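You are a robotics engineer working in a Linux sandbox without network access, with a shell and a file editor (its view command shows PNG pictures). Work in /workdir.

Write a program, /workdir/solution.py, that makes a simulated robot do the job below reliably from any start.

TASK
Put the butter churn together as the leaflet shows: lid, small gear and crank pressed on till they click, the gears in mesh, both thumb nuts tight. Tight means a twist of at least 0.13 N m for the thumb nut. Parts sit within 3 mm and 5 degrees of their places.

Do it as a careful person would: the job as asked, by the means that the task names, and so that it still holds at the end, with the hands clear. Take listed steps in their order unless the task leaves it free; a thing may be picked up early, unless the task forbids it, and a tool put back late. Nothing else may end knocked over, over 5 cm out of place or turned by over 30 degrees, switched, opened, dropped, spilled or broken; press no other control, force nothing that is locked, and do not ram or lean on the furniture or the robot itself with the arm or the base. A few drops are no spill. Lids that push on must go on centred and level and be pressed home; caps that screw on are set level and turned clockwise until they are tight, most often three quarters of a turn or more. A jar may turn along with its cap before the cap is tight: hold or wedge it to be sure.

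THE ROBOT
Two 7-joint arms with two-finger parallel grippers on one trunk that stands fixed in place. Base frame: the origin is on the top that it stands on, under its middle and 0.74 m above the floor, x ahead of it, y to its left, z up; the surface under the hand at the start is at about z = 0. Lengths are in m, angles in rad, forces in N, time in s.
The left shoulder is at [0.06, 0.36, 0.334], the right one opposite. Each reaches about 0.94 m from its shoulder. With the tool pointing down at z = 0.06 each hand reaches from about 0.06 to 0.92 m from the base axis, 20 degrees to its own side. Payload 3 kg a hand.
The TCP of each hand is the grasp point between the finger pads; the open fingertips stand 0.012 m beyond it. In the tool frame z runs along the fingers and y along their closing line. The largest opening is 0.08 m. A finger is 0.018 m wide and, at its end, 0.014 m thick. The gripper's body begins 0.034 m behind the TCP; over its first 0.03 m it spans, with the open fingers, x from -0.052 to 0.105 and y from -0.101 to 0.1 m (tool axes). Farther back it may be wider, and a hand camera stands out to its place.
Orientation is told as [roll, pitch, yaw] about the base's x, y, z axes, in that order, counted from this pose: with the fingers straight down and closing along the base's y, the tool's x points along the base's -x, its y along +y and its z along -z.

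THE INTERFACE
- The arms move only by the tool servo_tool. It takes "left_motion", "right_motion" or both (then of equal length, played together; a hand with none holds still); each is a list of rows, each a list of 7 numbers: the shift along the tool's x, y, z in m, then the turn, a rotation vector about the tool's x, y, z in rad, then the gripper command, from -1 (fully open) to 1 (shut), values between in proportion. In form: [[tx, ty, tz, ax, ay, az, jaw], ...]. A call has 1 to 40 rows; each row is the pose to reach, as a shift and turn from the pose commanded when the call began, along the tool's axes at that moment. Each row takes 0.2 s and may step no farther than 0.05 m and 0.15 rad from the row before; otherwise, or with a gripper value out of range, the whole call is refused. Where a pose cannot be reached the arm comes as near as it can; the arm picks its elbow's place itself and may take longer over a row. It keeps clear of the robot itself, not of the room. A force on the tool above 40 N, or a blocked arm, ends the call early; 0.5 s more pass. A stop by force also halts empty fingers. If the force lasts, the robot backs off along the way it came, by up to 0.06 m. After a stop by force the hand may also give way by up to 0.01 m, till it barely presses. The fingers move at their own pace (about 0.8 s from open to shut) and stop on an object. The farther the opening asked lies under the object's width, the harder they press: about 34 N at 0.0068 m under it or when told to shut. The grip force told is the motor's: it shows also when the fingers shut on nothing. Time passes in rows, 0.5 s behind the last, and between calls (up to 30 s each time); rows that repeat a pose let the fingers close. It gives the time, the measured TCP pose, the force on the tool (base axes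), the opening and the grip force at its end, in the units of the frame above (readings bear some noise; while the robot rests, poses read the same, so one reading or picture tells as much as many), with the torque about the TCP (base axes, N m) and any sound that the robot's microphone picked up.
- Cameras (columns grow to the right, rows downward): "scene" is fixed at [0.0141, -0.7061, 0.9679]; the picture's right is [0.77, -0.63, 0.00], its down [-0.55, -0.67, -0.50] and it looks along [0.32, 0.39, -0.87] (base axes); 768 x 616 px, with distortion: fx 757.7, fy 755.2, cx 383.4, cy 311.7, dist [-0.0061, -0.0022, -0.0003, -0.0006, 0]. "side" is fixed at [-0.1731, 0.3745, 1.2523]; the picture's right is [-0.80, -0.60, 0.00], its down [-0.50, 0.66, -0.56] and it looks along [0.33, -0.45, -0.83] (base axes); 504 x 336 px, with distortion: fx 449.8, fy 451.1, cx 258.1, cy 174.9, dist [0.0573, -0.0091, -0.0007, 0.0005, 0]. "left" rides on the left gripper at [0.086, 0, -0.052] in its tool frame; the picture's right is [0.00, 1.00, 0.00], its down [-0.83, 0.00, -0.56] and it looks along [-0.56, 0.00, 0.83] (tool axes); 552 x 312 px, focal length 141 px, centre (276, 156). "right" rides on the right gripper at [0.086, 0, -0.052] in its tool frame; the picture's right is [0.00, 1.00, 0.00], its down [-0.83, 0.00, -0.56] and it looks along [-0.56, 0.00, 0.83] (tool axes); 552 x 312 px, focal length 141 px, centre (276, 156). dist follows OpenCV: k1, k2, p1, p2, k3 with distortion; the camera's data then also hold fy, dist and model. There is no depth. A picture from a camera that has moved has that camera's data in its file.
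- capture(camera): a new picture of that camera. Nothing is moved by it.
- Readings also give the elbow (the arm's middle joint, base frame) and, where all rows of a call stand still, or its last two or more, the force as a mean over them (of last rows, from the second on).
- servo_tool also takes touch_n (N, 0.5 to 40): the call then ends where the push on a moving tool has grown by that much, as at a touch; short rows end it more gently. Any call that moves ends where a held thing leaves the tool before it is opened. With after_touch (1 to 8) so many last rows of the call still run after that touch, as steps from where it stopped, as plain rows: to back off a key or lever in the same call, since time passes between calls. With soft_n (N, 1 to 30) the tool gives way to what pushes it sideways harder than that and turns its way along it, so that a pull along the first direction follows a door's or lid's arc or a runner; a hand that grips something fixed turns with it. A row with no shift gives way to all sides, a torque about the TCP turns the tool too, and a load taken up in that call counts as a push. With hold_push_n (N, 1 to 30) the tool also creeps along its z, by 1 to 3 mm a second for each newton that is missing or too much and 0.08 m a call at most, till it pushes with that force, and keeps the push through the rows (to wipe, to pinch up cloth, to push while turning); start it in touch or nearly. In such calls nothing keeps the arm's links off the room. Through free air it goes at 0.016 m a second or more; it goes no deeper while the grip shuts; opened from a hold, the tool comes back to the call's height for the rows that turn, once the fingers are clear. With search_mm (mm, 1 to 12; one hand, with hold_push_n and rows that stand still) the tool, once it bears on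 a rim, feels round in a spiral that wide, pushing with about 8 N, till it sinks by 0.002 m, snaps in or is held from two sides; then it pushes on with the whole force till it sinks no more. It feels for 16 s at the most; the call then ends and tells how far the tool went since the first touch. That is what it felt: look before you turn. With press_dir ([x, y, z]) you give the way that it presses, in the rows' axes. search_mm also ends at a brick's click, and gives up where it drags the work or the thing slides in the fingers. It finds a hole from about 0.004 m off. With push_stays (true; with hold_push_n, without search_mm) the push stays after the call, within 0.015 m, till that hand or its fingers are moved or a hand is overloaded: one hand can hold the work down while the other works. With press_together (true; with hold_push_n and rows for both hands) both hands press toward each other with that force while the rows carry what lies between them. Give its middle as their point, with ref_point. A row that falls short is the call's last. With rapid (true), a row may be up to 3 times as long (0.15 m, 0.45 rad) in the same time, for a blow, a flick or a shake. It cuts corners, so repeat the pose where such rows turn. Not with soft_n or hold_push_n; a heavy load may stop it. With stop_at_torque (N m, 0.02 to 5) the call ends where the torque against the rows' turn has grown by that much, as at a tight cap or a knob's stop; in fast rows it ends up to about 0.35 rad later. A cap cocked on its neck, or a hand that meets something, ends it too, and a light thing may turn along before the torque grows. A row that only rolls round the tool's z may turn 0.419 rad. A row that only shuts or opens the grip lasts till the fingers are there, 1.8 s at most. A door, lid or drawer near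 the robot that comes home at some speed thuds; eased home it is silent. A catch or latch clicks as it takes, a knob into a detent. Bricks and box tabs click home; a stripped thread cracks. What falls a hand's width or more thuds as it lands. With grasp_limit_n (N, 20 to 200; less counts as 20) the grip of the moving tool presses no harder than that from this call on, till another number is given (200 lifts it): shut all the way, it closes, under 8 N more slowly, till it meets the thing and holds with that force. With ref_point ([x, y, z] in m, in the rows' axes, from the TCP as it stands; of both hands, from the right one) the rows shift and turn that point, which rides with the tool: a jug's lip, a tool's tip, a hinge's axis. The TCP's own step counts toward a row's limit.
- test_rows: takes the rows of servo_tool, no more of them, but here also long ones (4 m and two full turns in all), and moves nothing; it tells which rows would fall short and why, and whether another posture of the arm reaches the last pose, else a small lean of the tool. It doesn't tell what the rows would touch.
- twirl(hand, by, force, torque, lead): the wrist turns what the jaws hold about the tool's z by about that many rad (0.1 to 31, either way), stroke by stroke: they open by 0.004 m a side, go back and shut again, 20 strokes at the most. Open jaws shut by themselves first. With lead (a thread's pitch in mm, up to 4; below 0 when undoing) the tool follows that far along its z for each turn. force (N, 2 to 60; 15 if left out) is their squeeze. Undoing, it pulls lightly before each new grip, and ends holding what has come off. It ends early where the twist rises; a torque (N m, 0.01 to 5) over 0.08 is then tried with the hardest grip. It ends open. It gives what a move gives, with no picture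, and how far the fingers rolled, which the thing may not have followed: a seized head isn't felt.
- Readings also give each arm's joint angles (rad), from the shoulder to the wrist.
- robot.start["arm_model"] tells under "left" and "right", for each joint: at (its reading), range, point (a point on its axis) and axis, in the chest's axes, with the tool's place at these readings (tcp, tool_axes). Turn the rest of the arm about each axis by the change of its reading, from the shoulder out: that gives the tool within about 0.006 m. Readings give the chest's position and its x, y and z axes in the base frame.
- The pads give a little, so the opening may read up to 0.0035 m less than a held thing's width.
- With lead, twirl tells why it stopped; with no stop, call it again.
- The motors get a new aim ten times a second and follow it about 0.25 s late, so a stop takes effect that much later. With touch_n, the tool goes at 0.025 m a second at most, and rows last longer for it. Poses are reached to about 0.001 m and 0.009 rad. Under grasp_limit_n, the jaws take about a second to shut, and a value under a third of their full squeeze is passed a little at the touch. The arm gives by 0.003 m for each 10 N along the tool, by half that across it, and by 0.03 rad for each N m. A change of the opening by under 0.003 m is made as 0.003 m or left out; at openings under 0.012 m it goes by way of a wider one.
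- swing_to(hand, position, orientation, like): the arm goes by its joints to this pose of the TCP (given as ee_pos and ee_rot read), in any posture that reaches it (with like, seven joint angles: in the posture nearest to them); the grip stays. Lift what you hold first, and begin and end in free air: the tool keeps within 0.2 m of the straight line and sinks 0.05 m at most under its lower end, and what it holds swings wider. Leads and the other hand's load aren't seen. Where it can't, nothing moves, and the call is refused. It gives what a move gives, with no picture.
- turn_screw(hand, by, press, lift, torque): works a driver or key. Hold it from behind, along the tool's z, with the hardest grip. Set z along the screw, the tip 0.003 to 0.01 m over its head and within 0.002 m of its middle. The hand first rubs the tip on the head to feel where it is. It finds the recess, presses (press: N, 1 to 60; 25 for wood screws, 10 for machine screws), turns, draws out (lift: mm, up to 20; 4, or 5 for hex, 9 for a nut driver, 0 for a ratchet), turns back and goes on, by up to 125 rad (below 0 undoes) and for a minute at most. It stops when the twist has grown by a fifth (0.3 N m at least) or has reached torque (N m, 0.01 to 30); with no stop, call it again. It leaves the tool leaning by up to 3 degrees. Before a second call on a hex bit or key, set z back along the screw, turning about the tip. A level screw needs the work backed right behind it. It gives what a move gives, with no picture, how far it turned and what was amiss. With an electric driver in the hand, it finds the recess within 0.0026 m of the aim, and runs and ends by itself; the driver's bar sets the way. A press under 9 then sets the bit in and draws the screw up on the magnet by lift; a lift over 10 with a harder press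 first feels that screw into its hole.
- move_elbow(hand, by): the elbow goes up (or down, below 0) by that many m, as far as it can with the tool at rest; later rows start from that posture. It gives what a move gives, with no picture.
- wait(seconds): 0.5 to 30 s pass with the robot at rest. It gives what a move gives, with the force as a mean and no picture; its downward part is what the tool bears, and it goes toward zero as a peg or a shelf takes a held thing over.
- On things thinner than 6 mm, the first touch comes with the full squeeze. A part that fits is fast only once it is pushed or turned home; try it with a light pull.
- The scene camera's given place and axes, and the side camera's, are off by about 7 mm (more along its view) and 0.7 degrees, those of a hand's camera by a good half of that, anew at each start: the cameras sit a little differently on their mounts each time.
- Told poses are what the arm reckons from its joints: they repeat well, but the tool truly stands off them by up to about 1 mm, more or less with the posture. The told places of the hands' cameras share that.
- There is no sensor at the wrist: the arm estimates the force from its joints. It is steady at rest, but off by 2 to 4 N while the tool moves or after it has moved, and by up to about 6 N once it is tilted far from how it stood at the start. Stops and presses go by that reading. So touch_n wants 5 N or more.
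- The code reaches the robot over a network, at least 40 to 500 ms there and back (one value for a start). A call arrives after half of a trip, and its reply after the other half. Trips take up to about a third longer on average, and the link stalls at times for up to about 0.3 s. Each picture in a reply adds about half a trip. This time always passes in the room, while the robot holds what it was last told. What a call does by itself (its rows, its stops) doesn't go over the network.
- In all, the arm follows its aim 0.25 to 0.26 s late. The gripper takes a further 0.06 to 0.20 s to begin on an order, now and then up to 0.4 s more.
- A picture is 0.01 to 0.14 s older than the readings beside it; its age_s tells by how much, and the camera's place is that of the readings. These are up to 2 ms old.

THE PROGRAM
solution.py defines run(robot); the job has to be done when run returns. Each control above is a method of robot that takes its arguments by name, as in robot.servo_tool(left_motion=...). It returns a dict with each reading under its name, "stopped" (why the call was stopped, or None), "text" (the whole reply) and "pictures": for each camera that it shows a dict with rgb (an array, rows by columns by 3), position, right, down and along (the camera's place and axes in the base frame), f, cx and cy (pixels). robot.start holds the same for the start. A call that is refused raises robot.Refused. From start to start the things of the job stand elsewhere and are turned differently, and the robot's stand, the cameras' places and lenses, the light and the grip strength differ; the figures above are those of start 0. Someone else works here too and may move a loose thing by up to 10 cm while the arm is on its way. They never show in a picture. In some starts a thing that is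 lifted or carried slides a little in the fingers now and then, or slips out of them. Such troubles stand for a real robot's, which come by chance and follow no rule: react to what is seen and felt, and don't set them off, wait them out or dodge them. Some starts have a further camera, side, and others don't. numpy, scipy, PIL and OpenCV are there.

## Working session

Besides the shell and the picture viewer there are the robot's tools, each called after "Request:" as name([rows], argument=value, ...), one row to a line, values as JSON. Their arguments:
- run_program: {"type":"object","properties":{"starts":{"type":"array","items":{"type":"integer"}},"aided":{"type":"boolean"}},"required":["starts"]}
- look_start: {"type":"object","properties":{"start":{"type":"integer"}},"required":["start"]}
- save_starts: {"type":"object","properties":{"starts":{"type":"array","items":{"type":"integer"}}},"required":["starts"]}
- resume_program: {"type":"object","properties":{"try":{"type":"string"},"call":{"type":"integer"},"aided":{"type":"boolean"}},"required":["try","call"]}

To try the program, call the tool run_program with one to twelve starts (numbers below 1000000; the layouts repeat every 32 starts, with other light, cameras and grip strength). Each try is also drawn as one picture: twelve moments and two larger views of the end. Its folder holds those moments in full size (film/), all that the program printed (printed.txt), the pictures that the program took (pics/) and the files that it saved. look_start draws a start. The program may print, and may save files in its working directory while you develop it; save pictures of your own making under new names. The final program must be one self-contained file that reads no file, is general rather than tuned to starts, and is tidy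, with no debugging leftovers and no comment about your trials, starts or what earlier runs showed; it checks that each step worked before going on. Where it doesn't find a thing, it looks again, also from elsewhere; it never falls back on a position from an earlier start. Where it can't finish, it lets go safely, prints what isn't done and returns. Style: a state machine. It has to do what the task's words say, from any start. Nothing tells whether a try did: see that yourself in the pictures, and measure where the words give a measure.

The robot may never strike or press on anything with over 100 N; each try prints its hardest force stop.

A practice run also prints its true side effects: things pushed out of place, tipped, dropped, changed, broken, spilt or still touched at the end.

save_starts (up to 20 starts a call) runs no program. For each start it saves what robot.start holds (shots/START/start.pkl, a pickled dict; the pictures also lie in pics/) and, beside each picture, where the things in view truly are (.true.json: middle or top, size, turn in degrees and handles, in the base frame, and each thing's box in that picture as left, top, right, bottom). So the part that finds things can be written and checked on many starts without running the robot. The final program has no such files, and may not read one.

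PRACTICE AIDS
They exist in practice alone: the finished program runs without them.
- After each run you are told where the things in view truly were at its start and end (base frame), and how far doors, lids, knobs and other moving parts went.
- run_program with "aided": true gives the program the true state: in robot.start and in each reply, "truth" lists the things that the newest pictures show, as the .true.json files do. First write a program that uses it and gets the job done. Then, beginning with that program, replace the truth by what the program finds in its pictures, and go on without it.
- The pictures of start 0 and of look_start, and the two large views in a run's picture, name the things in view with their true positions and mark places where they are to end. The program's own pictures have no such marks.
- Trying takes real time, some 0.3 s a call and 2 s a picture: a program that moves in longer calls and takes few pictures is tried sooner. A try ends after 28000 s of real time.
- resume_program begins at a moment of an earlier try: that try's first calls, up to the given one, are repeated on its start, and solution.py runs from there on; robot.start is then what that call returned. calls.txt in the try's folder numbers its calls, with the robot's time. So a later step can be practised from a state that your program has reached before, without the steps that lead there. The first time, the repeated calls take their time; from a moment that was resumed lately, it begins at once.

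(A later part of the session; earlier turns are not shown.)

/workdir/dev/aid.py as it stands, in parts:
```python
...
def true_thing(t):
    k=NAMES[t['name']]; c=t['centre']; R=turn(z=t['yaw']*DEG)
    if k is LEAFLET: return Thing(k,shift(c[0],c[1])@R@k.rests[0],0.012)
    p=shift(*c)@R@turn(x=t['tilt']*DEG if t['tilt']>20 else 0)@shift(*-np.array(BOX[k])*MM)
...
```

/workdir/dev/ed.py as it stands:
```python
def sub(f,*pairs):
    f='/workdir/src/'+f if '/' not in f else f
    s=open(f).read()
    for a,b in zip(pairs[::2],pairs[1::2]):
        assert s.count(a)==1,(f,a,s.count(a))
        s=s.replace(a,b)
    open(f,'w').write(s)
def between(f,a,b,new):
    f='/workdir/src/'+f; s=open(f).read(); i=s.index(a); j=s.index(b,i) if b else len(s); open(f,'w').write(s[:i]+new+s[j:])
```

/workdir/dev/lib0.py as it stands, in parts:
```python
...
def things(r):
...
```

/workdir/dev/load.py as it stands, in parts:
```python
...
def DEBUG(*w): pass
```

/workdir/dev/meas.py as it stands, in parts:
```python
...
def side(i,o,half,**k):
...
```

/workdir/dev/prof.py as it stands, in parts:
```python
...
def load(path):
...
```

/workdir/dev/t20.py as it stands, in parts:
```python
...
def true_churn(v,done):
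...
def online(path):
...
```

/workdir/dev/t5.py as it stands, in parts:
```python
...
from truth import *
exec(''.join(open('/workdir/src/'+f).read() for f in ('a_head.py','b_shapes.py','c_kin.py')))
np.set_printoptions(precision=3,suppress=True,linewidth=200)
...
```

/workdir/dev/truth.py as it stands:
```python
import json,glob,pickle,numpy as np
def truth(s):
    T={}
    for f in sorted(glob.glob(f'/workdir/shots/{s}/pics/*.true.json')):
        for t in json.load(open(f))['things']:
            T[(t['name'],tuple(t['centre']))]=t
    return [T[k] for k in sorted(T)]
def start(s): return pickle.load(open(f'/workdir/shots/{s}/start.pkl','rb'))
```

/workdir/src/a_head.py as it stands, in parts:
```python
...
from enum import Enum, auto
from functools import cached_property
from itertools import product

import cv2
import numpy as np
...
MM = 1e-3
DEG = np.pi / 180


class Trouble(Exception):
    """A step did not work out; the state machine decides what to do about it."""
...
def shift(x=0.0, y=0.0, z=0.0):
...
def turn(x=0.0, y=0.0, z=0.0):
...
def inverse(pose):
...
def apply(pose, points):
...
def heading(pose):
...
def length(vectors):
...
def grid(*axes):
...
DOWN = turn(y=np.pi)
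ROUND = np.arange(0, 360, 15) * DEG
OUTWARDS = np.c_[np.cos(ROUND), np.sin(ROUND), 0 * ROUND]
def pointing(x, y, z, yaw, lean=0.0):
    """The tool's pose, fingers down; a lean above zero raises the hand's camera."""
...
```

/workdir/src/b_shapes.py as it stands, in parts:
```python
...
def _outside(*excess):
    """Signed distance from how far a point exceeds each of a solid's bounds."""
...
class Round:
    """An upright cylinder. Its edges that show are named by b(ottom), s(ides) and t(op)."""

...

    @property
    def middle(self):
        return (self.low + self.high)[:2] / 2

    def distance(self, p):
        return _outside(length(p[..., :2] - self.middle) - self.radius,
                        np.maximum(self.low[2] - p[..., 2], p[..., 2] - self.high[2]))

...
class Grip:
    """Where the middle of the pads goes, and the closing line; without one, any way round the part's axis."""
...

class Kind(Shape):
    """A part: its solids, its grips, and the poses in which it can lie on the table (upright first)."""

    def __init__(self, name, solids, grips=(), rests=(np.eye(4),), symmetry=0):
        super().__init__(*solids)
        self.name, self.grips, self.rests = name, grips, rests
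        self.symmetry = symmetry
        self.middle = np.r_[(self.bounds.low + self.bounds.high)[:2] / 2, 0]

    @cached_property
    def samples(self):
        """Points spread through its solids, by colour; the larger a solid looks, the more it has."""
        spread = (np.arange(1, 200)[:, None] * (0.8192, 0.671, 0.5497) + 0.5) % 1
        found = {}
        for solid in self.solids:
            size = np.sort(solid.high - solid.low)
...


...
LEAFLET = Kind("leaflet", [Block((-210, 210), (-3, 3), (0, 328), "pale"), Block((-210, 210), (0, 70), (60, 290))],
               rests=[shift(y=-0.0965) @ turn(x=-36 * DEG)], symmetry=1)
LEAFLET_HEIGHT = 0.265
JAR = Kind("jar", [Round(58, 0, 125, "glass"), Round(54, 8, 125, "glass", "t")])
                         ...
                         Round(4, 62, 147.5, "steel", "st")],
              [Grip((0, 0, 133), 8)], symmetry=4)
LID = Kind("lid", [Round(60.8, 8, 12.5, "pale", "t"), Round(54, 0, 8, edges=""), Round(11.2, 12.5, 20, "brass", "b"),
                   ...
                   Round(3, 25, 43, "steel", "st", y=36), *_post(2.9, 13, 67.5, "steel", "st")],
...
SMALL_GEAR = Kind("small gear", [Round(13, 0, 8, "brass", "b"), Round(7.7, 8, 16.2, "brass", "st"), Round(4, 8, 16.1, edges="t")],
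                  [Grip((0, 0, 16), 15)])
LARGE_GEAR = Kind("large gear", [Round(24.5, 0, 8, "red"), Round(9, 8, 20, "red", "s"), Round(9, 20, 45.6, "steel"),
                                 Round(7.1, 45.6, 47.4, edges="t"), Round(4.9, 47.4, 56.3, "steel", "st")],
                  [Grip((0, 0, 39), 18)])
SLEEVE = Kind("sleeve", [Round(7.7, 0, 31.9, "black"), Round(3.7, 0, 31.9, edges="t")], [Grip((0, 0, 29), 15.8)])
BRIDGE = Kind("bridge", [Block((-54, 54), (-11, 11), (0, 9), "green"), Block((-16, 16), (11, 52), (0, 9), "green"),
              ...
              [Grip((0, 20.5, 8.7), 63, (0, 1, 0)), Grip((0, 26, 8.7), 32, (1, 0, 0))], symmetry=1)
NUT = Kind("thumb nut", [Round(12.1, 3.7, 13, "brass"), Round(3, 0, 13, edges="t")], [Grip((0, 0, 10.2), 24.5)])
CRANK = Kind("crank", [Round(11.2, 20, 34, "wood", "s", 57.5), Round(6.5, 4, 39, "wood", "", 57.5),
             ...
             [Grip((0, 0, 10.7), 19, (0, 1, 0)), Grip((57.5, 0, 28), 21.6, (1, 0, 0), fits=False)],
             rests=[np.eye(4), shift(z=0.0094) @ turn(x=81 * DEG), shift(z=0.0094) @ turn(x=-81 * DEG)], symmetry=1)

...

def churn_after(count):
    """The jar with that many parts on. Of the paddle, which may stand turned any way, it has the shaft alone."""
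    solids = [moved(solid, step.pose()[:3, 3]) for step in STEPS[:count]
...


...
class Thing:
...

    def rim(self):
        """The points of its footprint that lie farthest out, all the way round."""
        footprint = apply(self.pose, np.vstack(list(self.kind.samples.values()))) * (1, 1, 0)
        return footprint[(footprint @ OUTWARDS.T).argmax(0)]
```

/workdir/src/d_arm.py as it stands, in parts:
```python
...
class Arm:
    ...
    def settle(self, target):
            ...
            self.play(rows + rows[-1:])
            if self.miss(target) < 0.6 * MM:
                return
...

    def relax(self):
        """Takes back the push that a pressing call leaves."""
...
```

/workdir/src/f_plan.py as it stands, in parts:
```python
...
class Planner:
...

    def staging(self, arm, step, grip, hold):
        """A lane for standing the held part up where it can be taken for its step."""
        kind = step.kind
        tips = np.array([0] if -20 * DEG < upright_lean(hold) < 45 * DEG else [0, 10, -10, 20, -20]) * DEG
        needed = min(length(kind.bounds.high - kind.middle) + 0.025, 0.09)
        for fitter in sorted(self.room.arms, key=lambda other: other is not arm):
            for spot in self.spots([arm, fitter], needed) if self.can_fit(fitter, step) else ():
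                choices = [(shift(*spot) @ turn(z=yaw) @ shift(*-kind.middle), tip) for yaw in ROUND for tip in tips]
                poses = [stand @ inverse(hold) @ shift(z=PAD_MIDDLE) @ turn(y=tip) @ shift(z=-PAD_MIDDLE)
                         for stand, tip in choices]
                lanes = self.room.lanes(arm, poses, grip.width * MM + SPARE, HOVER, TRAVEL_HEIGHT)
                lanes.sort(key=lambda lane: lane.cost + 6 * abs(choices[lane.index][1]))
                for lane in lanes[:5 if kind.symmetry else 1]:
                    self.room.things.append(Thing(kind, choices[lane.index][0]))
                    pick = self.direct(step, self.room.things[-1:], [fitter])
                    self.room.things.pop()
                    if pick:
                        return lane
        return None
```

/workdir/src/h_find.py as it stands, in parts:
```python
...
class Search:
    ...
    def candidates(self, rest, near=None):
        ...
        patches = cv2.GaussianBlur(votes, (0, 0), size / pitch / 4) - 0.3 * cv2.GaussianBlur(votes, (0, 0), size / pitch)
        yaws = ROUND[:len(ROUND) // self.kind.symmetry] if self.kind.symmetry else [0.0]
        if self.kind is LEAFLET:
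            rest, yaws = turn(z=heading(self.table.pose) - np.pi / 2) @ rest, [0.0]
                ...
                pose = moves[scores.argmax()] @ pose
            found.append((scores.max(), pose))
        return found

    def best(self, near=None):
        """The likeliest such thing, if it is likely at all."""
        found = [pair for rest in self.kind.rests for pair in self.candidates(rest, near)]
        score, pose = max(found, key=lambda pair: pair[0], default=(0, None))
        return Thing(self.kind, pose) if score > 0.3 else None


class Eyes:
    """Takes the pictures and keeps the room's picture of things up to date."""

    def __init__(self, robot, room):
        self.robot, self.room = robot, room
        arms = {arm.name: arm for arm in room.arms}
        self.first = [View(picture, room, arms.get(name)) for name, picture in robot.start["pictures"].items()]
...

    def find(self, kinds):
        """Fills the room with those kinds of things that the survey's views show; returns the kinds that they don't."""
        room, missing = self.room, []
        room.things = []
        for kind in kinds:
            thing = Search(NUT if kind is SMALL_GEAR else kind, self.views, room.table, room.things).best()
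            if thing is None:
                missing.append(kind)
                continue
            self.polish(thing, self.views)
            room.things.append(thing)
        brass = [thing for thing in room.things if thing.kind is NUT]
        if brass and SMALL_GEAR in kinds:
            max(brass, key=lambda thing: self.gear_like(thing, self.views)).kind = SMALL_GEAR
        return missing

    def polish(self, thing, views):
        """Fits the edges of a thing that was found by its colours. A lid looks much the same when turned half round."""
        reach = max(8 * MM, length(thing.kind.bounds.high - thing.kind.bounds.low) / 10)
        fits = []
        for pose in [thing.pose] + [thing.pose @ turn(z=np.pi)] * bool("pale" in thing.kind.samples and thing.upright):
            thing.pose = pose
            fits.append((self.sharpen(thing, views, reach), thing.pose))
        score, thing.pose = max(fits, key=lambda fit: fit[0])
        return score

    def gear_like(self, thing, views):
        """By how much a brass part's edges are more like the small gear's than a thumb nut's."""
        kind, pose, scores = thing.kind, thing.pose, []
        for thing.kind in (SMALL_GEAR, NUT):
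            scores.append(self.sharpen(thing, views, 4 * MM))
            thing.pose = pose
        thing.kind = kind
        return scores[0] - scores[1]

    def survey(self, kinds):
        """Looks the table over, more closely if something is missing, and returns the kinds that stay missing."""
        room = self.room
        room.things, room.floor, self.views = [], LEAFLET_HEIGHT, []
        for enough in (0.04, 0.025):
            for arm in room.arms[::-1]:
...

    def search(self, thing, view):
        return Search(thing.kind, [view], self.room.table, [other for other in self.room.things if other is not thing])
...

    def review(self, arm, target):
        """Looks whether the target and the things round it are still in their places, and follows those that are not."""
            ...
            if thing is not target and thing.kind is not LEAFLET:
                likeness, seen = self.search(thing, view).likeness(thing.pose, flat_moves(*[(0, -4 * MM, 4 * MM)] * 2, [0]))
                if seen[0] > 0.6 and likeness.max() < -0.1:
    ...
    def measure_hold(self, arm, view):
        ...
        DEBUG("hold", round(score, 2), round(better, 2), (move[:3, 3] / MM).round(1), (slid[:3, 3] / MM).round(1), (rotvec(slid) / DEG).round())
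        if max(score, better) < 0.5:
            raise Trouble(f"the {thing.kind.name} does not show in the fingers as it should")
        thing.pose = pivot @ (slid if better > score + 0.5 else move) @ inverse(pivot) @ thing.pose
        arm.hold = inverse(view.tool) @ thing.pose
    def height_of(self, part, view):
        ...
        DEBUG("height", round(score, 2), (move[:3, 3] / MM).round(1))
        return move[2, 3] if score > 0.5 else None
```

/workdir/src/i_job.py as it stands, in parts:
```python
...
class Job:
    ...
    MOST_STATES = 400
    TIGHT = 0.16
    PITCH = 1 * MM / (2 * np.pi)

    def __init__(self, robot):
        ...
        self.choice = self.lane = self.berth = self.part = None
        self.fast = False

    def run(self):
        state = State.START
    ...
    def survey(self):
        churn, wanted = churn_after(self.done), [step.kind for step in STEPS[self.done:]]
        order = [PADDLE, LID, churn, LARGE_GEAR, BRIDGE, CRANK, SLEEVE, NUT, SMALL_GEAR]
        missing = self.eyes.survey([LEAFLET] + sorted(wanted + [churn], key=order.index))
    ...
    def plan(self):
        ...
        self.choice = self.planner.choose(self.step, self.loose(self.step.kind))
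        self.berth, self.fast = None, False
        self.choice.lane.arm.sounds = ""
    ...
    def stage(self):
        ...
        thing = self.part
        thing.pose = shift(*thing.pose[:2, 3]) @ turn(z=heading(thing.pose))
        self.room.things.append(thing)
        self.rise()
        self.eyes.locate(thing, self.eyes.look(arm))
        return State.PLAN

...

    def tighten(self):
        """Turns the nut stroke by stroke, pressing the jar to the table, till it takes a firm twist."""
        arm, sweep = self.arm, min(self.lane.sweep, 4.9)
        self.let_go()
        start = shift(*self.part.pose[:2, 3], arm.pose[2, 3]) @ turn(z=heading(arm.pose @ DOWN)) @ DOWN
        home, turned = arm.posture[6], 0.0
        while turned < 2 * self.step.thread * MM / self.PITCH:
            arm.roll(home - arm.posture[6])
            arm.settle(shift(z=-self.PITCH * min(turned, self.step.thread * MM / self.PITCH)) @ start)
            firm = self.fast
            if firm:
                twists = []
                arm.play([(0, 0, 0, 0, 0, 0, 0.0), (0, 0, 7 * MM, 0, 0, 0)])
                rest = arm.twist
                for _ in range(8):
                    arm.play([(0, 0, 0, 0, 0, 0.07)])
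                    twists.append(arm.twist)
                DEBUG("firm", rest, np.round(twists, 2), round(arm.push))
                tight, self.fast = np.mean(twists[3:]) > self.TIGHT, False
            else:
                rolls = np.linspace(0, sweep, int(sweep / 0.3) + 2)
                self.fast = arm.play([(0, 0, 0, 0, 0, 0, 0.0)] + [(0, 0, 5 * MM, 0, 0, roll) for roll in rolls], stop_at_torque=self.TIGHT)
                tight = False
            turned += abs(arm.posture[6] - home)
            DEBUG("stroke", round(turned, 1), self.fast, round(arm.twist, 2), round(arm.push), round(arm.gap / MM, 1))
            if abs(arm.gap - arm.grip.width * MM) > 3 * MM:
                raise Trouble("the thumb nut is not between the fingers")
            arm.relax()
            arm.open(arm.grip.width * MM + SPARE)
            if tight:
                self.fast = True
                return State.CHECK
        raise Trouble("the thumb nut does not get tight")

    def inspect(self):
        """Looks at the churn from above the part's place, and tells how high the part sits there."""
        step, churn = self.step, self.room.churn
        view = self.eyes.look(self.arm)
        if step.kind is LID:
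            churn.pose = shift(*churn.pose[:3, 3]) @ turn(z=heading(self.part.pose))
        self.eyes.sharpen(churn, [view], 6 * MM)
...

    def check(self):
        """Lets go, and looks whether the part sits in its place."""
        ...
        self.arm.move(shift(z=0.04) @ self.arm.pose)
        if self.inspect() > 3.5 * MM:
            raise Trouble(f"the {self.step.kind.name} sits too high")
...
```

```bash
cd /workdir; cat dev/sim.py | cut -c1-260; cat dev/pt.sh; sed -n 1,93p dev/plantest.py | cut -c1-200
```

```text
exec(open('/workdir/dev/load.py').read())
import show
RGB={'pale':(200,190,185),'steel':(170,170,175),'wood':(205,155,105),'brass':(190,135,35),'red':(165,25,30),'green':(60,90,65),'black':(22,24,28),None:(150,140,120)}
class Sim:
    class Refused(Exception): pass
    def __init__(s,k,events=()):
        s.start=dict(start(k)); s.A={n:Arm(s,n) for n in ('left','right')}; s.T=[true_thing(t) for t in truth(k)]; s.t=0; s.n=0; s.events=dict(events); s.lifts=0
        cx,cy,yaw,hx,hy=pickle.load(open('/workdir/dev/tables.pkl','rb'))[k]; s.table=Thing(Shape(Block((-hx/MM,hx/MM),(-hy/MM,hy/MM),(-30,0))),shift(cx,cy)@turn(z=yaw))
        s.seat={n:inverse(a.pose)@View(s.start['pictures'][n],Room(list(s.A.values())),a).told for n,a in s.A.items()}; s.held={n:None for n in s.A}; s.on=[]; s.prog={}; s.jar=[t for t in s.T if t.kind is JAR][0]; s.heard=''; s.tw=0; s.warned=set()
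        for a in s.A.values(): a.pose=a.chain.tool(a.posture)[0]
    def reply(s,stopped=None):
        s.n+=1; r={'stopped':stopped,'text':s.heard,'t':s.t}; s.heard=''
        for n,a in s.A.items(): r.update({n+'_ee_pos':a.pose[:3,3],n+'_ee_rot':Rotation.from_matrix((a.pose@DOWN)[:3,:3]).as_euler('xyz'),n+'_joint angles':a.posture,n+'_finger_gap':a.gap,n+'_wrist_force':[0,0,0],n+'_moment':[0,0,s.tw]})
        s.tw=0; return r
    def put(s,n,q):
        a=s.A[n]; a.posture=q; a.pose=a.chain.tool(q)[0]; h=s.held[n]
        if h: h[0].pose=a.pose@h[1]
        c,r=a.chain.spheres(q,hand_spheres(a.gap))
        for t in s.T:
            d=(t.kind.distance(t.pose,c[0],0.1)-r).min()
            if not(h and h[0] is t) and d<-0.003 and t not in s.warned: s.warned.add(t); print(f' [HIT {t.kind.name} {d*1e3:.0f} c{s.n}]',end='')
    def swing_to(s,hand,like,**k):
        a=s.A[hand]; s.t+=0.7+np.abs(like-a.posture).max()/0.7
        for q in np.linspace(a.posture,like,8): s.put(hand,q)
        h=s.held[hand]
        if h and s.events.get(s.lifts):
            ev=s.events.pop(s.lifts); print(f' [{ev[0]} {h[0].kind.name}]',end='')
            if ev[0]=='drop':
                h[0].pose=shift(*h[2][:2,3]+(0.015,0.01))@turn(z=1.0)@h[0].kind.rests[min(ev[1],len(h[0].kind.rests)-1)]; s.held[hand]=None; a.gap=0
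            if ev[0]=='slide': s.held[hand]=(h[0],shift(ev[1],0,ev[2])@h[1],h[2]); s.put(hand,a.posture)
        return s.reply()
    def support(s,th):
        p=th.pose[:3,3]; d=length(p[:2]-s.jar.pose[:2,3])
        if d>0.06 and th.kind is not CRANK or d>0.045: return p[2]-min((apply(th.pose,v)[:,2].min() for v in th.kind.samples.values()))+0.002 if not th.upright else 0,None
        st=STEPS[len([t for t in s.on if t is not th])]; lid=[t for t in s.T if t.kind is LID][0]; base=shift(*s.jar.pose[:3,3])@turn(z=heading(lid.pose))
        e=length((base@st.pose())[:2,3]-p[:2])
        return ((st.seat[2]+st.thread*(1-min(s.prog.get(th,0),38)/38))*MM,st) if e<0.002 else (st.entry*MM,None)
    def servo_tool(s,touch_n=None,stop_at_torque=None,**k):
        n='left' if 'left_motion' in k else 'right'; a=s.A[n]; P=a.pose; last=np.zeros(6); rows=k[n+'_motion']; s.t+=0.7
        assert 1<=len(rows)<=40
        for row in map(np.array,rows):
            d=row[:6]-last; last=row[:6]; s.t+=0.2
            assert length(d[:3])<=0.05 and length(d[3:])<=(0.419 if length(d[:5])<1e-9 else 0.15),d
            T=P@shift(*row[:3])@turn(*row[3:6]); h=s.held[n]; stop=None; want=(1-row[6])*0.04
            if h and want>a.gap:
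                z,st=s.support(h[0]); s.held[n]=None
                if st: s.on+=[h[0]]*(h[0] not in s.on)
                else: h[0].pose=shift(*h[0].pose[:2,3])@turn(z=heading(h[0].pose))@(np.eye(4) if h[0].pose[2,2]>0.85 else h[0].kind.rests[1])
                h=None
            if not h:
                a.gap=want
                for t in s.T:
                    for g in getattr(t.kind,'grips',()):
                        off=apply(inverse(a.pose)@t.pose,np.array(g.point)*MM)-(0,0,PAD_MIDDLE)
                        if want<g.width*MM and length(off)<0.009 and (g.across is None or abs((a.pose[:3,1]@t.pose[:3,:3])@g.across)>0.9):
                            a.gap=g.width*MM; s.held[n]=(t,shift(y=-off[1])@inverse(a.pose)@t.pose,t.pose); s.lifts+=t not in s.on
            elif T[2,3]<a.pose[2,3]+1e-4:
                z,st=s.support(h[0]); foot=(T@h[1])[2,3]
                if foot<z:
                    T=shift(z=z-foot)@T; stop='touch' if touch_n else None
                    if st and st.clicks and (touch_n or 0)>20: s.heard='heard: snap'
                if st and st.thread and d[5]>0:
                    s.prog[h[0]]=s.prog.get(h[0],0)+d[5]
                    if s.prog[h[0]]>38: s.tw=0.25; stop='torque' if stop_at_torque else None
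            q,ok=a.chain.solve(T[None],a.posture)
            if ok[0] and abs(q[0,6]-a.posture[6])<1: s.put(n,q[0])
            if stop: return s.reply(stop)
        return s.reply()
    def capture(s,camera):
        a=s.A[camera]; C=a.pose@s.seat[camera]; p=dict(s.start['pictures'][camera]); o=C[:3,3]; s.t+=0.3
        p.update(position=o,right=C[:3,0],down=C[:3,1],along=C[:3,2])
        px=grid(np.arange(312)+.5,np.arange(552)+.5)[:,::-1]; rays=unit(np.c_[(px-(p['cx'],p['cy']))/p['f'],np.ones(len(px))]@C[:3,:3].T)
        im=np.where(np.isfinite(s.table.kind.hit(s.table.pose,o,rays))[:,None],(110,135,160),(150,100,60)).astype(float); best=np.full(len(px),np.inf); glass=[]
        for th in s.T:
            oo=apply(inverse(th.pose),o); rr=rays@th.pose[:3,:3]; e,l=_slab(oo,rr,th.kind.bounds.low,th.kind.bounds.high); idx=np.flatnonzero(e.max(1)<=l.min(1))
            for j,so in enumerate(th.kind.solids):
                d=so.hit(oo,rr[idx])-(1e-5 if so.colour is None else 0)
                if so.colour=='glass': glass.append((idx,d)); continue
                k=d<best[idx]; top=(oo+rr[idx[k]]*d[k,None])[:,2]>so.high[2]-1e-4; best[idx[k]]=d[k]
                im[idx[k]]=np.where(top,1,0.7 if th.kind is not LEAFLET else 1)[:,None]*(1-0.08*(j%3))*RGB[so.colour]*(0.3 if so.colour is None else 1)
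        for idx,d in glass: im[idx[d<best[idx]]]*=(0.9,0.955,0.9)
        p['rgb']=np.uint8(np.clip(cv2.GaussianBlur(im.reshape(312,552,3),(0,0),0.6),0,255)); s.n+=1; s.last=p['rgb']
        return {'pictures':{camera:p}}
Eyes.calibrate=lambda *a,**k:None
if __name__=='__main__':
  for k in map(int,sys.argv[1].split(',')):
    rb=Sim(k,eval(sys.argv[2]) if len(sys.argv)>2 else ()); t0=time.time(); print(k,end=': ')
    def DEBUG(*w):
        if os.environ.get('V') and (w[0] in os.environ['V'].split(',') or os.environ['V']=='1'): print(' '.join(show.fmt(x) for x in w if not isinstance(x,View)),end='; ',flush=True)
    try: run(rb)
    finally: cv2.imwrite('/workdir/dev/m.png',rb.last[...,::-1])
    print(f'   calls {rb.n} sim {rb.t:.0f} cpu {time.time()-t0:.0f}',flush=True)
export OMP_NUM_THREADS=1; cd /workdir
python dev/plantest.py $(seq 0 15) > /tmp/a.txt 2>&1 & python dev/plantest.py $(seq 16 31) > /tmp/b.txt 2>&1; wait; cat /tmp/a.txt /tmp/b.txt | sed 's/park.*\]\] //; s/np.float64//g'
import os,sys,glob,time,pickle; sys.path.insert(0,'/workdir/dev')
for f in ['a_head','b_shapes','c_kin','d_arm','e_room','f_plan']: exec(compile(open(f'/workdir/src/{f}.py').read(),f,'exec'))
exec(open('/workdir/dev/aid.py').read())
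from truth import truth,start
class Fake:
    def __init__(s,k): s.start=start(k)
loose=lambda room,kind:[t for t in room.things if t.kind is kind]
def table_of(s):
    lf=[t for t in truth(s) if 'leaflet' in t['name']][0]
    return pickle.load(open('/workdir/dev/tables.pkl','rb'))[s]
def go(room,arm,q,state):
    other=room.arms[1-room.arms.index(arm)]
    n=0
    if np.abs(other.posture-other.parked).max()>1e-6:
        n+=len(room.route(other,other.parked)); other.posture=other.parked
    try: r=room.route(arm,q)
    except Trouble: print('noroute',arm.name,why(room,arm,arm.posture,arm.gap),why(room,arm,q,arm.gap),arm.posture.round(2),q.round(2)); raise
    arm.posture=q; return len(r)
def why(room,arm,q,opening):
    c,r=arm.chain.spheres(q,hand_spheres(opening)); c=c[0]; other=room.arms[1-room.arms.index(arm)]; out=[]
    for k,(n,o) in enumerate(room.walls()): d=o-c@n-r; out.append((d.min(),f'wall{k}',d.argmin()))
    d=c[:,2]-r; out.append((d.min(),'floor',d.argmin()))
    for th,name in [(t,t.kind.name) for t in room.things]+list(zip(room.fixtures,('mast','pedL','pedR')))+[(other.body(other.parked,0.08),'other')]:
        d=th.kind.distance(th.pose,c)-r-th.margin
        if th.pose is arm.chain.foot: d[:13]=9
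        out.append((d.min(),name,d.argmin()))
    return [(round(a*1e3,1),b,int(c)) for a,b,c in sorted(out)[:3]]
def diagnose(room,kind):
  for th in loose(room,kind):
    th.margin=0.0005
    for arm in room.arms:
      for grip in kind.grips:
        R=[]
        for yaw in grasp_yaws(th,grip):
            for lean in np.arange(-30,61,15)*DEG:
                T=grasp_pose(th,grip,yaw,lean)[None]; q,ok=arm.chain.solve(T,arm.chain.guess(T,0))
                if ok[0]: w=why(room,arm,q,grip.width*MM+SPARE); R.append((min(w[0][0],1),round(yaw/DEG),round(lean/DEG),round(float(arm.chain.slack(q)[0]),2),w))
        R.sort(key=lambda r:-r[0]+abs(r[2])*1e-3); print(kind.name,th.pose[:3,3].round(3),arm.name,len(R))
        for r in R[:3]: print('   ',str(r[1:]).replace('np.float64',''))
def diagfit(room,P,step):
    th=Thing(step.kind,np.eye(4)); print('churn',room.churn.pose[:3,3].round(3))
    for arm in room.arms:
      for grip in step.kind.grips:
        if not grip.fits: continue
        R=[]
        for yaw in grasp_yaws(th,grip)[::12 if grip.across is None else 1]:
          for seat,_ in P.seats(step):
            for sw in (0,0.5,-0.5):
              W=[]
              for rise in (0,(step.entry-step.seat[2])*MM+LOOK_RISE):
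                T=(shift(z=rise)@seat@grasp_pose(th,grip,yaw,0))[None]; q,ok=arm.chain.solve(T,arm.chain.guess(T,sw))
                W.append((why(room,arm,q,grip.width*MM+SPARE)[0] if ok[0] else (-999,'ik',0),round(float(arm.chain.slack(q)[0]),2)))
              R.append((min(W[0][0][0],W[1][0][0]),round(heading(T[0]@DOWN)/DEG),sw,W))
        R.sort(key=lambda r:-r[0]); print('fit',arm.name)
        for r in R[:4]: print('   ',str(r[1:]).replace('np.float64',''))
for s in map(int,sys.argv[1:]):
    t0=time.time(); rb=Fake(s); arms=[Arm(rb,n) for n in ('left','right')]; room=Room(arms); P=Planner(room)
    (cx,cy,yaw,hx,hy)=table_of(s)
    room.table=Thing(Shape(Block((-hx/MM,hx/MM),(-hy/MM,hy/MM),(-30,0))),shift(cx,cy)@turn(z=yaw))
    room.floor=0
    room.things=[true_thing(t) for t in truth(s)]
    for a in arms[::-1]:
        T=a.pose.copy(); T[2,3]=max(T[2,3],0.36); a.parked=a.posture=a.chain.solve(T[None],a.posture)[0][0]
    jar=loose(room,JAR)[0]
    for a in arms[::-1]:
        room.park(a,jar.pose[:3,3])
        try: room.route(a,a.parked)
        except Trouble: print(s,'no parking',a.name,why(room,a,a.posture,0.08),a.parked)
        if os.environ.get('WHY'): print(a.name,'parks',a.parked.round(2))
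        a.posture=a.parked
    room.churn=jar; jar.margin=0.002
    out=f'{s}: park {[a.chain.tool(a.parked)[0,:3,3].round(2).tolist() for a in arms]} '
    try:
        for step in STEPS:
            for k in range(6):
                pick=P.choose(step,loose(room,step.kind)); arm=pick.lane.arm; th=pick.thing; direct=pick.direct
                arm.gap=pick.grip.width*MM+SPARE
                try: n1=go(room,arm,pick.lane.posture,0)
                except Trouble: room.barred.append(pick.lane); out+='X '; continue
                room.things.remove(th); arm.load=th; arm.hold=pick.hold; arm.grip=pick.grip
                lane=(P.fitting if direct else P.staging)(arm,step,pick.grip,arm.hold); n2=go(room,arm,lane.posture,0); th.pose=lane.pose@arm.hold
                if direct:
                    if step.kind is LID: jar.pose=shift(*jar.pose[:3,3])@turn(z=heading(th.pose))
                    jar.kind=churn_after([x is step for x in STEPS].index(True)+1)
                else: th.pose=shift(*th.pose[:2,3])@turn(z=heading(th.pose)); room.things.append(th)
                arm.load=None; ln=lambda T:f'{np.degrees(np.arctan2(T[2,0],-T[2,2])):.0f}'
                out+=f"{step.kind.name[:3]}{arm.name[0].upper()}"+('' if direct else f"~({ln(pick.lane.pose)},{ln(lane.pose)})")+(f'[{lane.sweep:.1f}]' if lane.sweep else '')+(f'<{n1},{n2}>' if n1+n2>
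                if direct: break
            else: out+='LOOP '; break
    except Trouble as e:
        out+=f'FAIL {e}'
        if os.environ.get('WHY'): diagnose(room,step.kind) if os.environ['WHY']=='1' else diagfit(room,P,step)
    print(out,f'{time.time()-t0:.0f}s',flush=True)
```

```bash
cd /workdir; export OMP_NUM_THREADS=1; cat > /tmp/e.py <<'E'
exec(open('/workdir/dev/ed.py').read())
sub('b_shapes.py',
'''    def distance(self, p):
        return _outside(length(p[..., :2] - self.middle)''','''    def corners(self):
        return np.vstack([(*self.middle, z) + self.radius * OUTWARDS for z in (self.low[2], self.high[2])])

    def distance(self, p):
        return _outside(length(p[..., :2] - self.middle)''',
'''    def distance(self, p):
        return _outside(*np.moveaxis''','''    def corners(self):
        return grid(*np.c_[self.low, self.high])

    def distance(self, p):
        return _outside(*np.moveaxis''')
between('b_shapes.py','class Kind(Shape):','    @cached_property\n    def samples','''class Kind(Shape):
    """A part: its solids, its grips, and the tilts (in degrees) at which it rests on the table, the usual one first."""

    def __init__(self, name, solids, grips=(), tilts=(0,), symmetry=0, twist=0):
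        super().__init__(*solids)
        self.name, self.grips, self.symmetry = name, grips, symmetry
        self.corners = np.vstack([solid.corners() for solid in solids])
        self.middle = (self.bounds.low + self.bounds.high) / 2
        self.rests = [self.lowering(rest) @ rest for rest in (turn(x=tilt * DEG) @ turn(z=twist * DEG) for tilt in tilts)]

    def lowering(self, pose):
        """The shift that brings it from that pose down to the table."""
        return shift(z=-apply(pose, self.corners)[:, 2].min())

''')
sub('b_shapes.py',
'''rests=[shift(y=-0.0965) @ turn(x=-36 * DEG)], symmetry=1)''','''tilts=[-36], symmetry=1)''',
'''[Grip((0, 0, 133), 8)], symmetry=4)''','''[Grip((0, 0, 133), 8)], (0, 90, 112), symmetry=4, twist=45)''',
'''[Grip((0, 0, 16), 15)])''','''[Grip((0, 0, 16), 15)], (0, 90, 124, 180))''',
'''[Grip((0, 0, 39), 18)])''','''[Grip((0, 0, 39), 18)], (0, 112.5))''',
'''[Grip((0, 0, 29), 15.8)])''','''[Grip((0, 0, 29), 15.8)], (0, 90))''',
'''[Round(12.1, 3.7, 13, "brass"), Round(3, 0, 13, edges="t")], [Grip((0, 0, 10.2), 24.5)])''','''[Round(12.1, 3.7, 13, "brass"), Round(7, 0, 3.7, "brass", "bs"), Round(3, 0, 13, edges="bt")],
           [Grip((0, 0, 10.2), 24.5)], (0, 90, 180))''',
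'''rests=[np.eye(4), shift(z=0.0094) @ turn(x=81 * DEG), shift(z=0.0094) @ turn(x=-81 * DEG)], symmetry=1)''','''(81, -81, 0), symmetry=1)''',
'''        footprint = apply(self.pose, np.vstack(list(self.kind.samples.values()))) * (1, 1, 0)''','''        footprint = apply(self.pose, self.kind.corners) * (1, 1, 0)''',
'''    def rim(self):''','''    @property
    def centre(self):
        return apply(self.pose, self.kind.middle)

    def rim(self):''')
sub('/workdir/dev/aid.py','shift(c[0],c[1])@R@k.rests[0],0.012','shift(c[0],c[1])@R@shift(y=-0.0965)@turn(x=-36*DEG),0.006')
sub('d_arm.py','if self.miss(target) < 0.6 * MM:','if self.miss(target) < 0.9 * MM:')
E
python /tmp/e.py; grep -n "middle\|rests" src/[c-i]*.py | cut -c1-170; python - <<'E'
exec(open('/workdir/dev/load.py').read())
for k in (LEAFLET,PADDLE,SMALL_GEAR,LARGE_GEAR,SLEEVE,NUT,CRANK): print(k.name,[round(r[2,3]*1e3,1) for r in k.rests])
E
```

```text
src/c_kin.py:100:        middle = (self.low[6] + self.high[6]) / 2
src/c_kin.py:101:        postures[:, 6] = middle + wrap(postures[:, 6] - middle)
src/e_room.py:36:        ahead, left, middle = self.table.pose[:3, [0, 1, 3]].T
src/e_room.py:37:        return [(normal, normal @ middle + gap) for normal, gap in ((ahead, depth + 0.02), (left, width + 0.15), (-left, width + 0.15))]
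src/e_room.py:129:        """Chooses a high posture for the arm that keeps away from the middle and from the space above a busy place."""
src/f_plan.py:169:        needed = min(length(kind.bounds.high - kind.middle) + 0.025, 0.09)
src/f_plan.py:172:                choices = [(shift(*spot) @ turn(z=yaw) @ shift(*-kind.middle), tip) for yaw in ROUND for tip in tips]
src/h_find.py:23:    middle, sides, angle = cv2.minAreaRect(np.float32(np.vstack([cells[labels == 1 + stats[1:, 4].argmax(), :2], *feet])))
src/h_find.py:26:    return Thing(Shape(Block((-depth, depth), (-width, width), (-30, 0))), shift(*middle) @ turn(z=yaw))
src/h_find.py:91:        found = [pair for rest in self.kind.rests for pair in self.candidates(rest, near)]
src/h_find.py:147:        pivot = shift(*apply(thing.pose, thing.kind.middle))
src/h_find.py:230:        return length(apply(thing.pose, thing.kind.middle) - apply(before, thing.kind.middle))
src/i_job.py:100:        """Comes down to a thing and shuts the fingers, which draw it to their middle."""
leaflet [np.float64(1.8)]
paddle [np.float64(0.0), np.float64(38.5), np.float64(59.0)]
small gear [np.float64(0.0), np.float64(13.0), np.float64(15.4), np.float64(16.2)]
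large gear [np.float64(0.0), np.float64(26.1)]
sleeve [np.float64(0.0), np.float64(7.7)]
thumb nut [np.float64(0.0), np.float64(12.1), np.float64(13.0)]
crank [np.float64(9.8), np.float64(9.8), np.float64(0.0)]
```

```bash
cd /workdir; export OMP_NUM_THREADS=1; cat > /tmp/e.py <<'E'
exec(open('/workdir/dev/ed.py').read())
sub('b_shapes.py','''    def rim(self):''','''    def turned(self, angle, about=None):
        """Its pose after a turn on the table, about its centre or another point."""
        pivot = shift(*(self.centre if about is None else about))
        return pivot @ turn(z=angle) @ inverse(pivot) @ self.pose

    def way_from(self, pose):
        """How far it has come from that pose, with any turn that shows."""
        axes = [0, 2] if self.kind.symmetry == 1 else [2]
        return length(self.centre - apply(pose, self.kind.middle)) + 0.03 * length((self.pose - pose)[:3, axes].T).max()

    def rim(self):''')
sub('h_find.py',
'''        yaws = ROUND[:len(ROUND) // self.kind.symmetry] if self.kind.symmetry else [0.0]
''','''        symmetry = self.kind.symmetry if abs(rest[2, 2]) > 0.99 else 1
        yaws = ROUND[:len(ROUND) // symmetry] if symmetry else [0.0]
''',
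'''            found.append((scores.max(), pose))''','''            found.append((scores.max(), Thing(self.kind, pose)))''')
between('h_find.py','    def best(self, near=None):','class Eyes:','''    def best(self, near=None):
        """Poses of the likeliest such thing, each with its likeness: one for each way that it may rest there."""
        found = [self.candidates(rest, near) for rest in self.kind.rests]
        top, place = max(((score, thing.centre) for pairs in found for score, thing in pairs), key=first, default=(0, 0))
        size = length(self.kind.bounds.high - self.kind.bounds.low) / 2
        found = [[(score, thing.pose) for score, thing in pairs
                  if score > max(top - 0.25, 0.3) and length(thing.centre - place) < size] for pairs in found]
        return [max(pairs, key=first) for pairs in found if pairs]


''')
sub('h_find.py','''pivot = shift(*apply(thing.pose, thing.kind.middle))''','''pivot = shift(*thing.centre)''')
between('h_find.py','    def find(self, kinds):','    def gear_like','''    def find(self, kinds):
        """Fills the room with those kinds of things that the survey's views show; returns the kinds that they don't."""
        room, missing = self.room, list(kinds)
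        known, room.things = room.things, []
        for thing in known:
            if thing.kind in missing and self.sharpen(thing, self.views, 6 * MM) > self.CLEARLY and self.in_colour(thing):
                room.things.append(thing)
                missing.remove(thing.kind)
        brass = []
        for kind in list(missing):
            thing = Thing(kind, np.eye(4))
            found = self.search(thing, self.views).best()
            if found:
                self.polish(thing, self.views, found)
                room.things.append(thing)
                missing.remove(kind)
                brass += [thing] * (kind in (NUT, SMALL_GEAR))
        self.sort_out(brass)
        return missing

    def in_colour(self, thing):
        return self.search(thing, self.views).likeness(thing.pose, np.eye(4)[None])[0][0] > 0.2

    def sort_out(self, brass):
        """The small gear and the thumb nuts have one colour; the gear is the one whose edges say so most."""
        gear = next((thing for thing in brass if thing.kind is SMALL_GEAR), None)
        if gear:
            likeliest = max(brass, key=lambda thing: self.gear_like(thing, self.views))
            gear.kind, likeliest.kind = likeliest.kind, SMALL_GEAR

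    def polish(self, thing, views, starts):
        """Fits the edges of a thing from several poses, each with its likeness, and keeps the likeliest fit.

        A lid looks much the same when it is turned half round, and so does a small part on its side.
        """
        reach = max(8 * MM, length(thing.kind.bounds.high - thing.kind.bounds.low) / 10)
        fits = []
        for likeness, thing.pose in starts:
            twofold = "pale" in thing.kind.samples if thing.upright else reach < 9 * MM and thing.pose[2, 2] > -0.99
            for thing.pose in [thing.pose] + [thing.turned(np.pi)] * twofold:
                score = self.sharpen(thing, views, reach)
                fits.append((score + self.BY_COLOUR * likeness + self.UPRIGHT * thing.upright, score, thing.pose))
        DEBUG("polish", thing.kind.name, [(round(np.arccos(f[2][2, 2].clip(-1, 1)) / DEG), round(float(f[1]), 2), round(float(f[0]), 2)) for f in fits])
        _, score, thing.pose = max(fits, key=first)
        return score

''')
sub('h_find.py','''    def __init__(self, robot, room):
        self.robot, self.room = robot, room
''','''    SEEN = 0.5
    CLEARLY = 0.6
    BY_COLOUR = 0.5
    UPRIGHT = 0.12

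    def __init__(self, robot, room):
        self.robot, self.room = robot, room
''',
'''room.things, room.floor, self.views = [], LEAFLET_HEIGHT, []''','''room.floor, self.views = LEAFLET_HEIGHT, []''')
between('h_find.py','    def search(self, thing, view):','    def review(','''    def search(self, thing, views):
        return Search(thing.kind, views, self.room.table, [other for other in self.room.things if other is not thing])

    def locate(self, thing, view):
        """Fits a thing as it stood or, if that fits better, as its colours show it now. Tells how far it has moved."""
        before = thing.pose
        fits = [(self.sharpen(thing, [view], 8 * MM) + 0.1 + self.UPRIGHT * thing.upright, thing.pose)]
        others = [pair for pair in self.search(thing, [view]).best(thing.centre) if thing.way_from(pair[1]) > 6 * MM]
        if others:
            fits.append((self.polish(thing, [view], others) + self.UPRIGHT * thing.upright, thing.pose))
        score, thing.pose = max(fits, key=first)
        DEBUG("locate", thing.kind.name, [round(f[0], 2) for f in fits], thing.pose, round(np.arccos(thing.pose[2, 2].clip(-1, 1)) / DEG))
        if score < self.SEEN + self.UPRIGHT:
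            raise Trouble(f"the {thing.kind.name} is not to be seen where it was")
        return thing.way_from(before)

''')
sub('h_find.py','self.search(thing, view).likeness','self.search(thing, [view]).likeness',
'''(slid if better > score + 0.5 else move)''','''(slid if better > score + 0.15 else move)''',
'if max(score, better) < 0.5:','if max(score, better) < self.SEEN:','if score > 0.5 else None','if score > self.SEEN else None')
sub('a_head.py','from itertools import product\n','from itertools import product\nfrom operator import itemgetter\n','DEG = np.pi / 180\n','DEG = np.pi / 180\nfirst = itemgetter(0)\n')
between('f_plan.py','    def staging(','','''    def staging(self, arm, step, grip, hold):
        """A lane for setting the held part down, as nearly upright as may be, where it can be taken for its step."""
        kind, lean = step.kind, upright_lean(hold)
        nearest = np.clip(lean, -45 * DEG, 75 * DEG) - lean
        tips = [0.0] if -20 * DEG < lean < 45 * DEG else nearest - np.sign(lean) * np.arange(0, 40, 7.5) * DEG
        needed = min(length((kind.bounds.high - kind.middle)[:2]) + 0.03, 0.09)
        for fitter in sorted(self.room.arms, key=lambda other: other is not arm):
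            for spot in self.spots([arm, fitter], needed) if self.can_fit(fitter, step) else ():
                choices = [(shift(*spot) @ turn(z=yaw) @ shift(*-kind.middle[:2]), tip) for yaw in ROUND for tip in tips]
                poses = [stand @ inverse(hold) @ turn(y=tip) for stand, tip in choices]
                poses = [kind.lowering(pose @ hold) @ pose for pose in poses]
                lanes = self.room.lanes(arm, poses, grip.width * MM + SPARE, HOVER, TRAVEL_HEIGHT)
                lanes.sort(key=lambda lane: lane.cost + 8 * abs(choices[lane.index][1]))
                for lane in lanes[:5 if kind.symmetry else 1]:
                    self.room.things.append(Thing(kind, choices[lane.index][0]))
                    pick = self.direct(step, self.room.things[-1:], [fitter])
                    self.room.things.pop()
                    if pick:
                        return lane
        return None
''')
E
python /tmp/e.py; python - <<'E'
exec(open('/workdir/dev/load.py').read())
for l in (0.3,-0.3):
    P=pointing(0,0,0,0,l); print(l,upright_lean(inverse(P)),upright_lean(inverse(P@turn(y=0.1))))
E
```

```text
0.3 0.2999999999999998 0.39999999999999986
-0.3 -0.30000000000000004 -0.2000000000000001
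```

```bash
cd /workdir; export OMP_NUM_THREADS=1; cat > /tmp/e.py <<'E'
exec(open('/workdir/dev/ed.py').read())
between('i_job.py','    def tighten(self):','    def check(self):','''    def tighten(self):
        """Turns the nut stroke by stroke: quickly while it runs free, then in small steps till it takes a firm twist."""
        arm, sweep = self.arm, min(self.lane.sweep, 4.9)
        thread = self.step.thread * MM / self.PITCH
        self.let_go()
        start = pointing(*self.part.pose[:2, 3], arm.pose[2, 3] + self.PITCH * min(self.turned, thread), heading(arm.pose @ DOWN))
        home, idle, resisted = arm.posture[6], [], False
        while self.turned < 2 * thread:
            arm.roll(home - arm.posture[6])
            idle.append(arm.twist)
            arm.settle(shift(z=-self.PITCH * min(self.turned, thread)) @ start)
            idle.append(arm.twist)
            free = 0.9 * thread - self.turned
            if resisted or free < 0.3:
                idle += [arm.feel() for _ in range(8)]
                tight, resisted = self.firm_stroke(sweep if free < 0.3 else min(sweep, 1.5), np.mean(idle)), False
            else:
                tight, resisted = False, self.quick_stroke(min(sweep, free))
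            self.turned += abs(arm.posture[6] - home)
            DEBUG("stroke", round(self.turned, 1), resisted, round(arm.twist, 2), round(arm.push), round(arm.gap / MM, 1))
            if abs(arm.gap - arm.grip.width * MM) > 3 * MM:
                raise Trouble("the thumb nut is not between the fingers")
            arm.relax()
            arm.open(arm.grip.width * MM + SPARE)
            if tight:
                return State.CHECK
        raise Trouble("the thumb nut does not get tight")

    def quick_stroke(self, angle):
        """Shuts the fingers and rolls the hand; tells whether something resisted."""
        rolls = np.linspace(0, angle, int(angle / 0.3) + 2)
        return self.arm.play([(0, 0, 0, 0, 0, 0, 0.0)] + [(0, 0, 4 * MM, 0, 0, roll) for roll in rolls], stop_at_torque=0.22)

    def firm_stroke(self, angle, idle):
        """Rolls the hand ever more slowly as the twist grows, pressing the jar to the table; tells whether the nut is tight."""
        arm, twists = self.arm, [0.0]
        arm.play([(0, 0, 0, 0, 0, 0, 0.0), (0, 0, 7 * MM, 0, 0, 0)])
        lowest = arm.pose[2, 3] - 2.5 * MM
        while angle > 0.1:
            roll = min(np.interp(np.mean(twists[-2:]), (0.06, 0.16), (0.2, 0.03)), angle)
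            deeper = 0.5 * arm.GIVE * (self.HOLD_DOWN - arm.push) * (arm.pose[2, 3] > lowest)
            arm.play([(0, 0, deeper, 0, 0, roll)])
            twists.append(arm.twist - idle)
            angle -= roll
            if len(twists) > 8 and np.mean(twists[-8:]) > self.TIGHT:
                break
        DEBUG("firm", round(idle, 2), np.round(twists, 2), round(arm.push), round((arm.pose[2, 3] - lowest) / MM, 1))
        return len(twists) > 8 and np.mean(twists[-8:]) > self.TIGHT

    def inspect(self):
        """Looks at the churn from above the part's place, and tells how high the part sits there.

        The lid gives the churn its heading, and the twist on a nut may have turned it.
        """
        step, churn = self.step, self.room.churn
        view = self.eyes.look(self.arm)
        if step.kind is LID:
            churn.pose = shift(*churn.pose[:3, 3]) @ turn(z=heading(self.part.pose))
        turns = np.array([0, -12, -24] if step.thread else [0]) * DEG
        starts = [(0.0, churn.turned(angle, self.part.centre)) for angle in turns]
        before, churn.kind = churn.kind, churn_after(self.done + 1)
        self.eyes.polish(churn, [view], starts, 6 * MM)
        churn.kind = before
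        self.part.pose = self.seat_for(self.part.pose)
        height = self.eyes.height_of(self.part, view)
        if height is None:
            raise Trouble(f"the {step.kind.name} does not show in its place")
        return height

''')
sub('i_job.py','if self.inspect() > 3.5 * MM:','if self.inspect() > 2.8 * MM:',
'''        self.fast = False

''','''        self.turned = 0.0

''','self.berth, self.fast = None, False','self.berth, self.turned = None, 0.0',
'    TIGHT = 0.16\n','    TIGHT = 0.17\n    HOLD_DOWN = 19\n',
'''        thing.pose = shift(*thing.pose[:2, 3]) @ turn(z=heading(thing.pose))
        self.room.things.append(thing)
        self.rise()
        self.eyes.locate(thing, self.eyes.look(arm))
''','''        thing.pose = shift(*thing.centre[:2]) @ turn(z=heading(thing.pose)) @ shift(*-thing.kind.middle[:2])
        self.room.things.append(thing)
        self.rise()
''',
'''        churn, wanted = churn_after(self.done), [step.kind for step in STEPS[self.done:]]
''','''        churn, wanted = churn_after(self.done), [step.kind for step in STEPS[self.done:]]
''')
sub('b_shapes.py','def churn_after(count):','@cache\ndef churn_after(count):')
sub('a_head.py','import cached_property','import cache, cached_property')
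sub('d_arm.py','''    def relax(self):''','''    def feel(self):
        """A new reading of the twist."""
        self.play([np.zeros(6)])
        return self.twist

    def relax(self):''')
sub('h_find.py','''    def polish(self, thing, views, starts):''','''    def polish(self, thing, views, starts, reach=None):''',
'''        reach = max(8 * MM, length(thing.kind.bounds.high - thing.kind.bounds.low) / 10)
        fits = []
        for likeness, thing.pose in starts:
            twofold = "pale" in thing.kind.samples if thing.upright else reach < 9 * MM and thing.pose[2, 2] > -0.99
            for thing.pose in [thing.pose] + [thing.turned(np.pi)] * twofold:
                score = self.sharpen(thing, views, reach)
''','''        size = length(thing.kind.bounds.high - thing.kind.bounds.low)
        fits = []
        for likeness, thing.pose in starts:
            twofold = "pale" in thing.kind.samples and not reach if thing.upright else size < 0.05 and thing.pose[2, 2] > -0.99
            for thing.pose in [thing.pose] + [thing.turned(np.pi)] * twofold:
                score = self.sharpen(thing, views, reach or max(8 * MM, size / 10))
''')
E
python /tmp/e.py; cat > dev/t21.py <<'E'
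exec(open('/workdir/dev/t20.py').read().split("if __name__=='__main__':\n  for")[0])
# re-finding the churn after a move, in AIM views
for path in sys.argv[1:]:
    R=online(path); E=R.eyes; room=R.room; sv=[v for v in R.views if v.state=='SURVEY'][:10]; room.table=find_table(E.first+sv,R.arms); out=''; seen=set()
    for v in R.views:
        if v.state!='AIM' or v.done in seen: continue
        c=true_churn(v,v.done); seen.add(v.done); k=STEPS[v.done].kind
        t=min([t for t in v.things if t.kind is k],key=lambda t:length(t.pose[:2,3]-v.tool[:2,3])); v.load=[t]; v.bodies=v.bodies+[t]
        a=rng.uniform(0,6.3); w=Thing(c.kind,shift(0.07*np.cos(a),0.07*np.sin(a))@c.turned(0.3)); room.things=[w]+[o for o in v.things if o.pose[2,3]<0.005 and o.kind is not JAR]
        f=E.search(w,[v]).best(w.centre); lk=E.search(w,[v]).likeness(c.pose,np.eye(4)[None])[0][0]
        try: E.locate(w,v); e=w.way_from(c.pose)/MM
        except Trouble: e=-1
        out+=f' {v.done}:{e:.0f}({lk:.2f},{f[0][0] if f else 0:.2f})'; v.__dict__.pop('slopes',None); v.evidences={}
    print(path[-2:],out,flush=True)
E
timeout 550 python dev/t21.py runs/022*
```

```text
32  0:-1(-0.24,0.00) 1:-1(0.15,0.00) 2:-1(0.25,0.00) 3:-1(0.23,0.00) 4:-1(0.15,0.00)
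35  0:-1(0.10,0.00) 1:70(0.22,0.00) 2:-1(0.24,0.00) 3:-1(0.19,0.00) 4:-1(0.12,0.00) 5:-1(0.15,0.00) 6:-1(0.17,0.00) 7:-1(0.19,0.00) 8:-1(0.07,0.00) 9:-1(0.15,0.00)
37  0:-1(0.01,0.00) 1:-1(0.20,0.00) 2:-1(0.24,0.00) 3:-1(0.28,0.00) 4:-1(0.21,0.00) 5:-1(0.13,0.00) 6:-1(0.11,0.00)
40  0:-1(0.21,0.00) 1:-1(0.16,0.00) 2:-1(0.24,0.00) 3:-1(0.24,0.00) 4:78(0.07,0.00) 5:76(0.17,0.00) 6:-1(0.20,0.00) 7:-1(0.09,0.00) 8:-1(0.10,0.00) 9:-1(0.14,0.00)
51  0:-1(0.01,0.00) 1:-1(0.14,0.00) 2:-1(0.22,0.00) 3:-1(0.22,0.00) 4:-1(0.18,0.00) 5:-1(0.15,0.00) 6:-1(0.07,0.00) 7:-1(0.11,0.00) 8:-1(0.04,0.00) 9:-1(0.11,0.00)
60  0:-1(-0.02,0.00) 1:-1(0.12,0.00) 2:-1(0.24,0.00) 3:-1(0.20,0.00) 4:-1(0.11,0.00) 5:-1(0.18,0.00) 6:-1(0.22,0.00) 7:-1(0.16,0.00) 8:-1(0.10,0.00)
```

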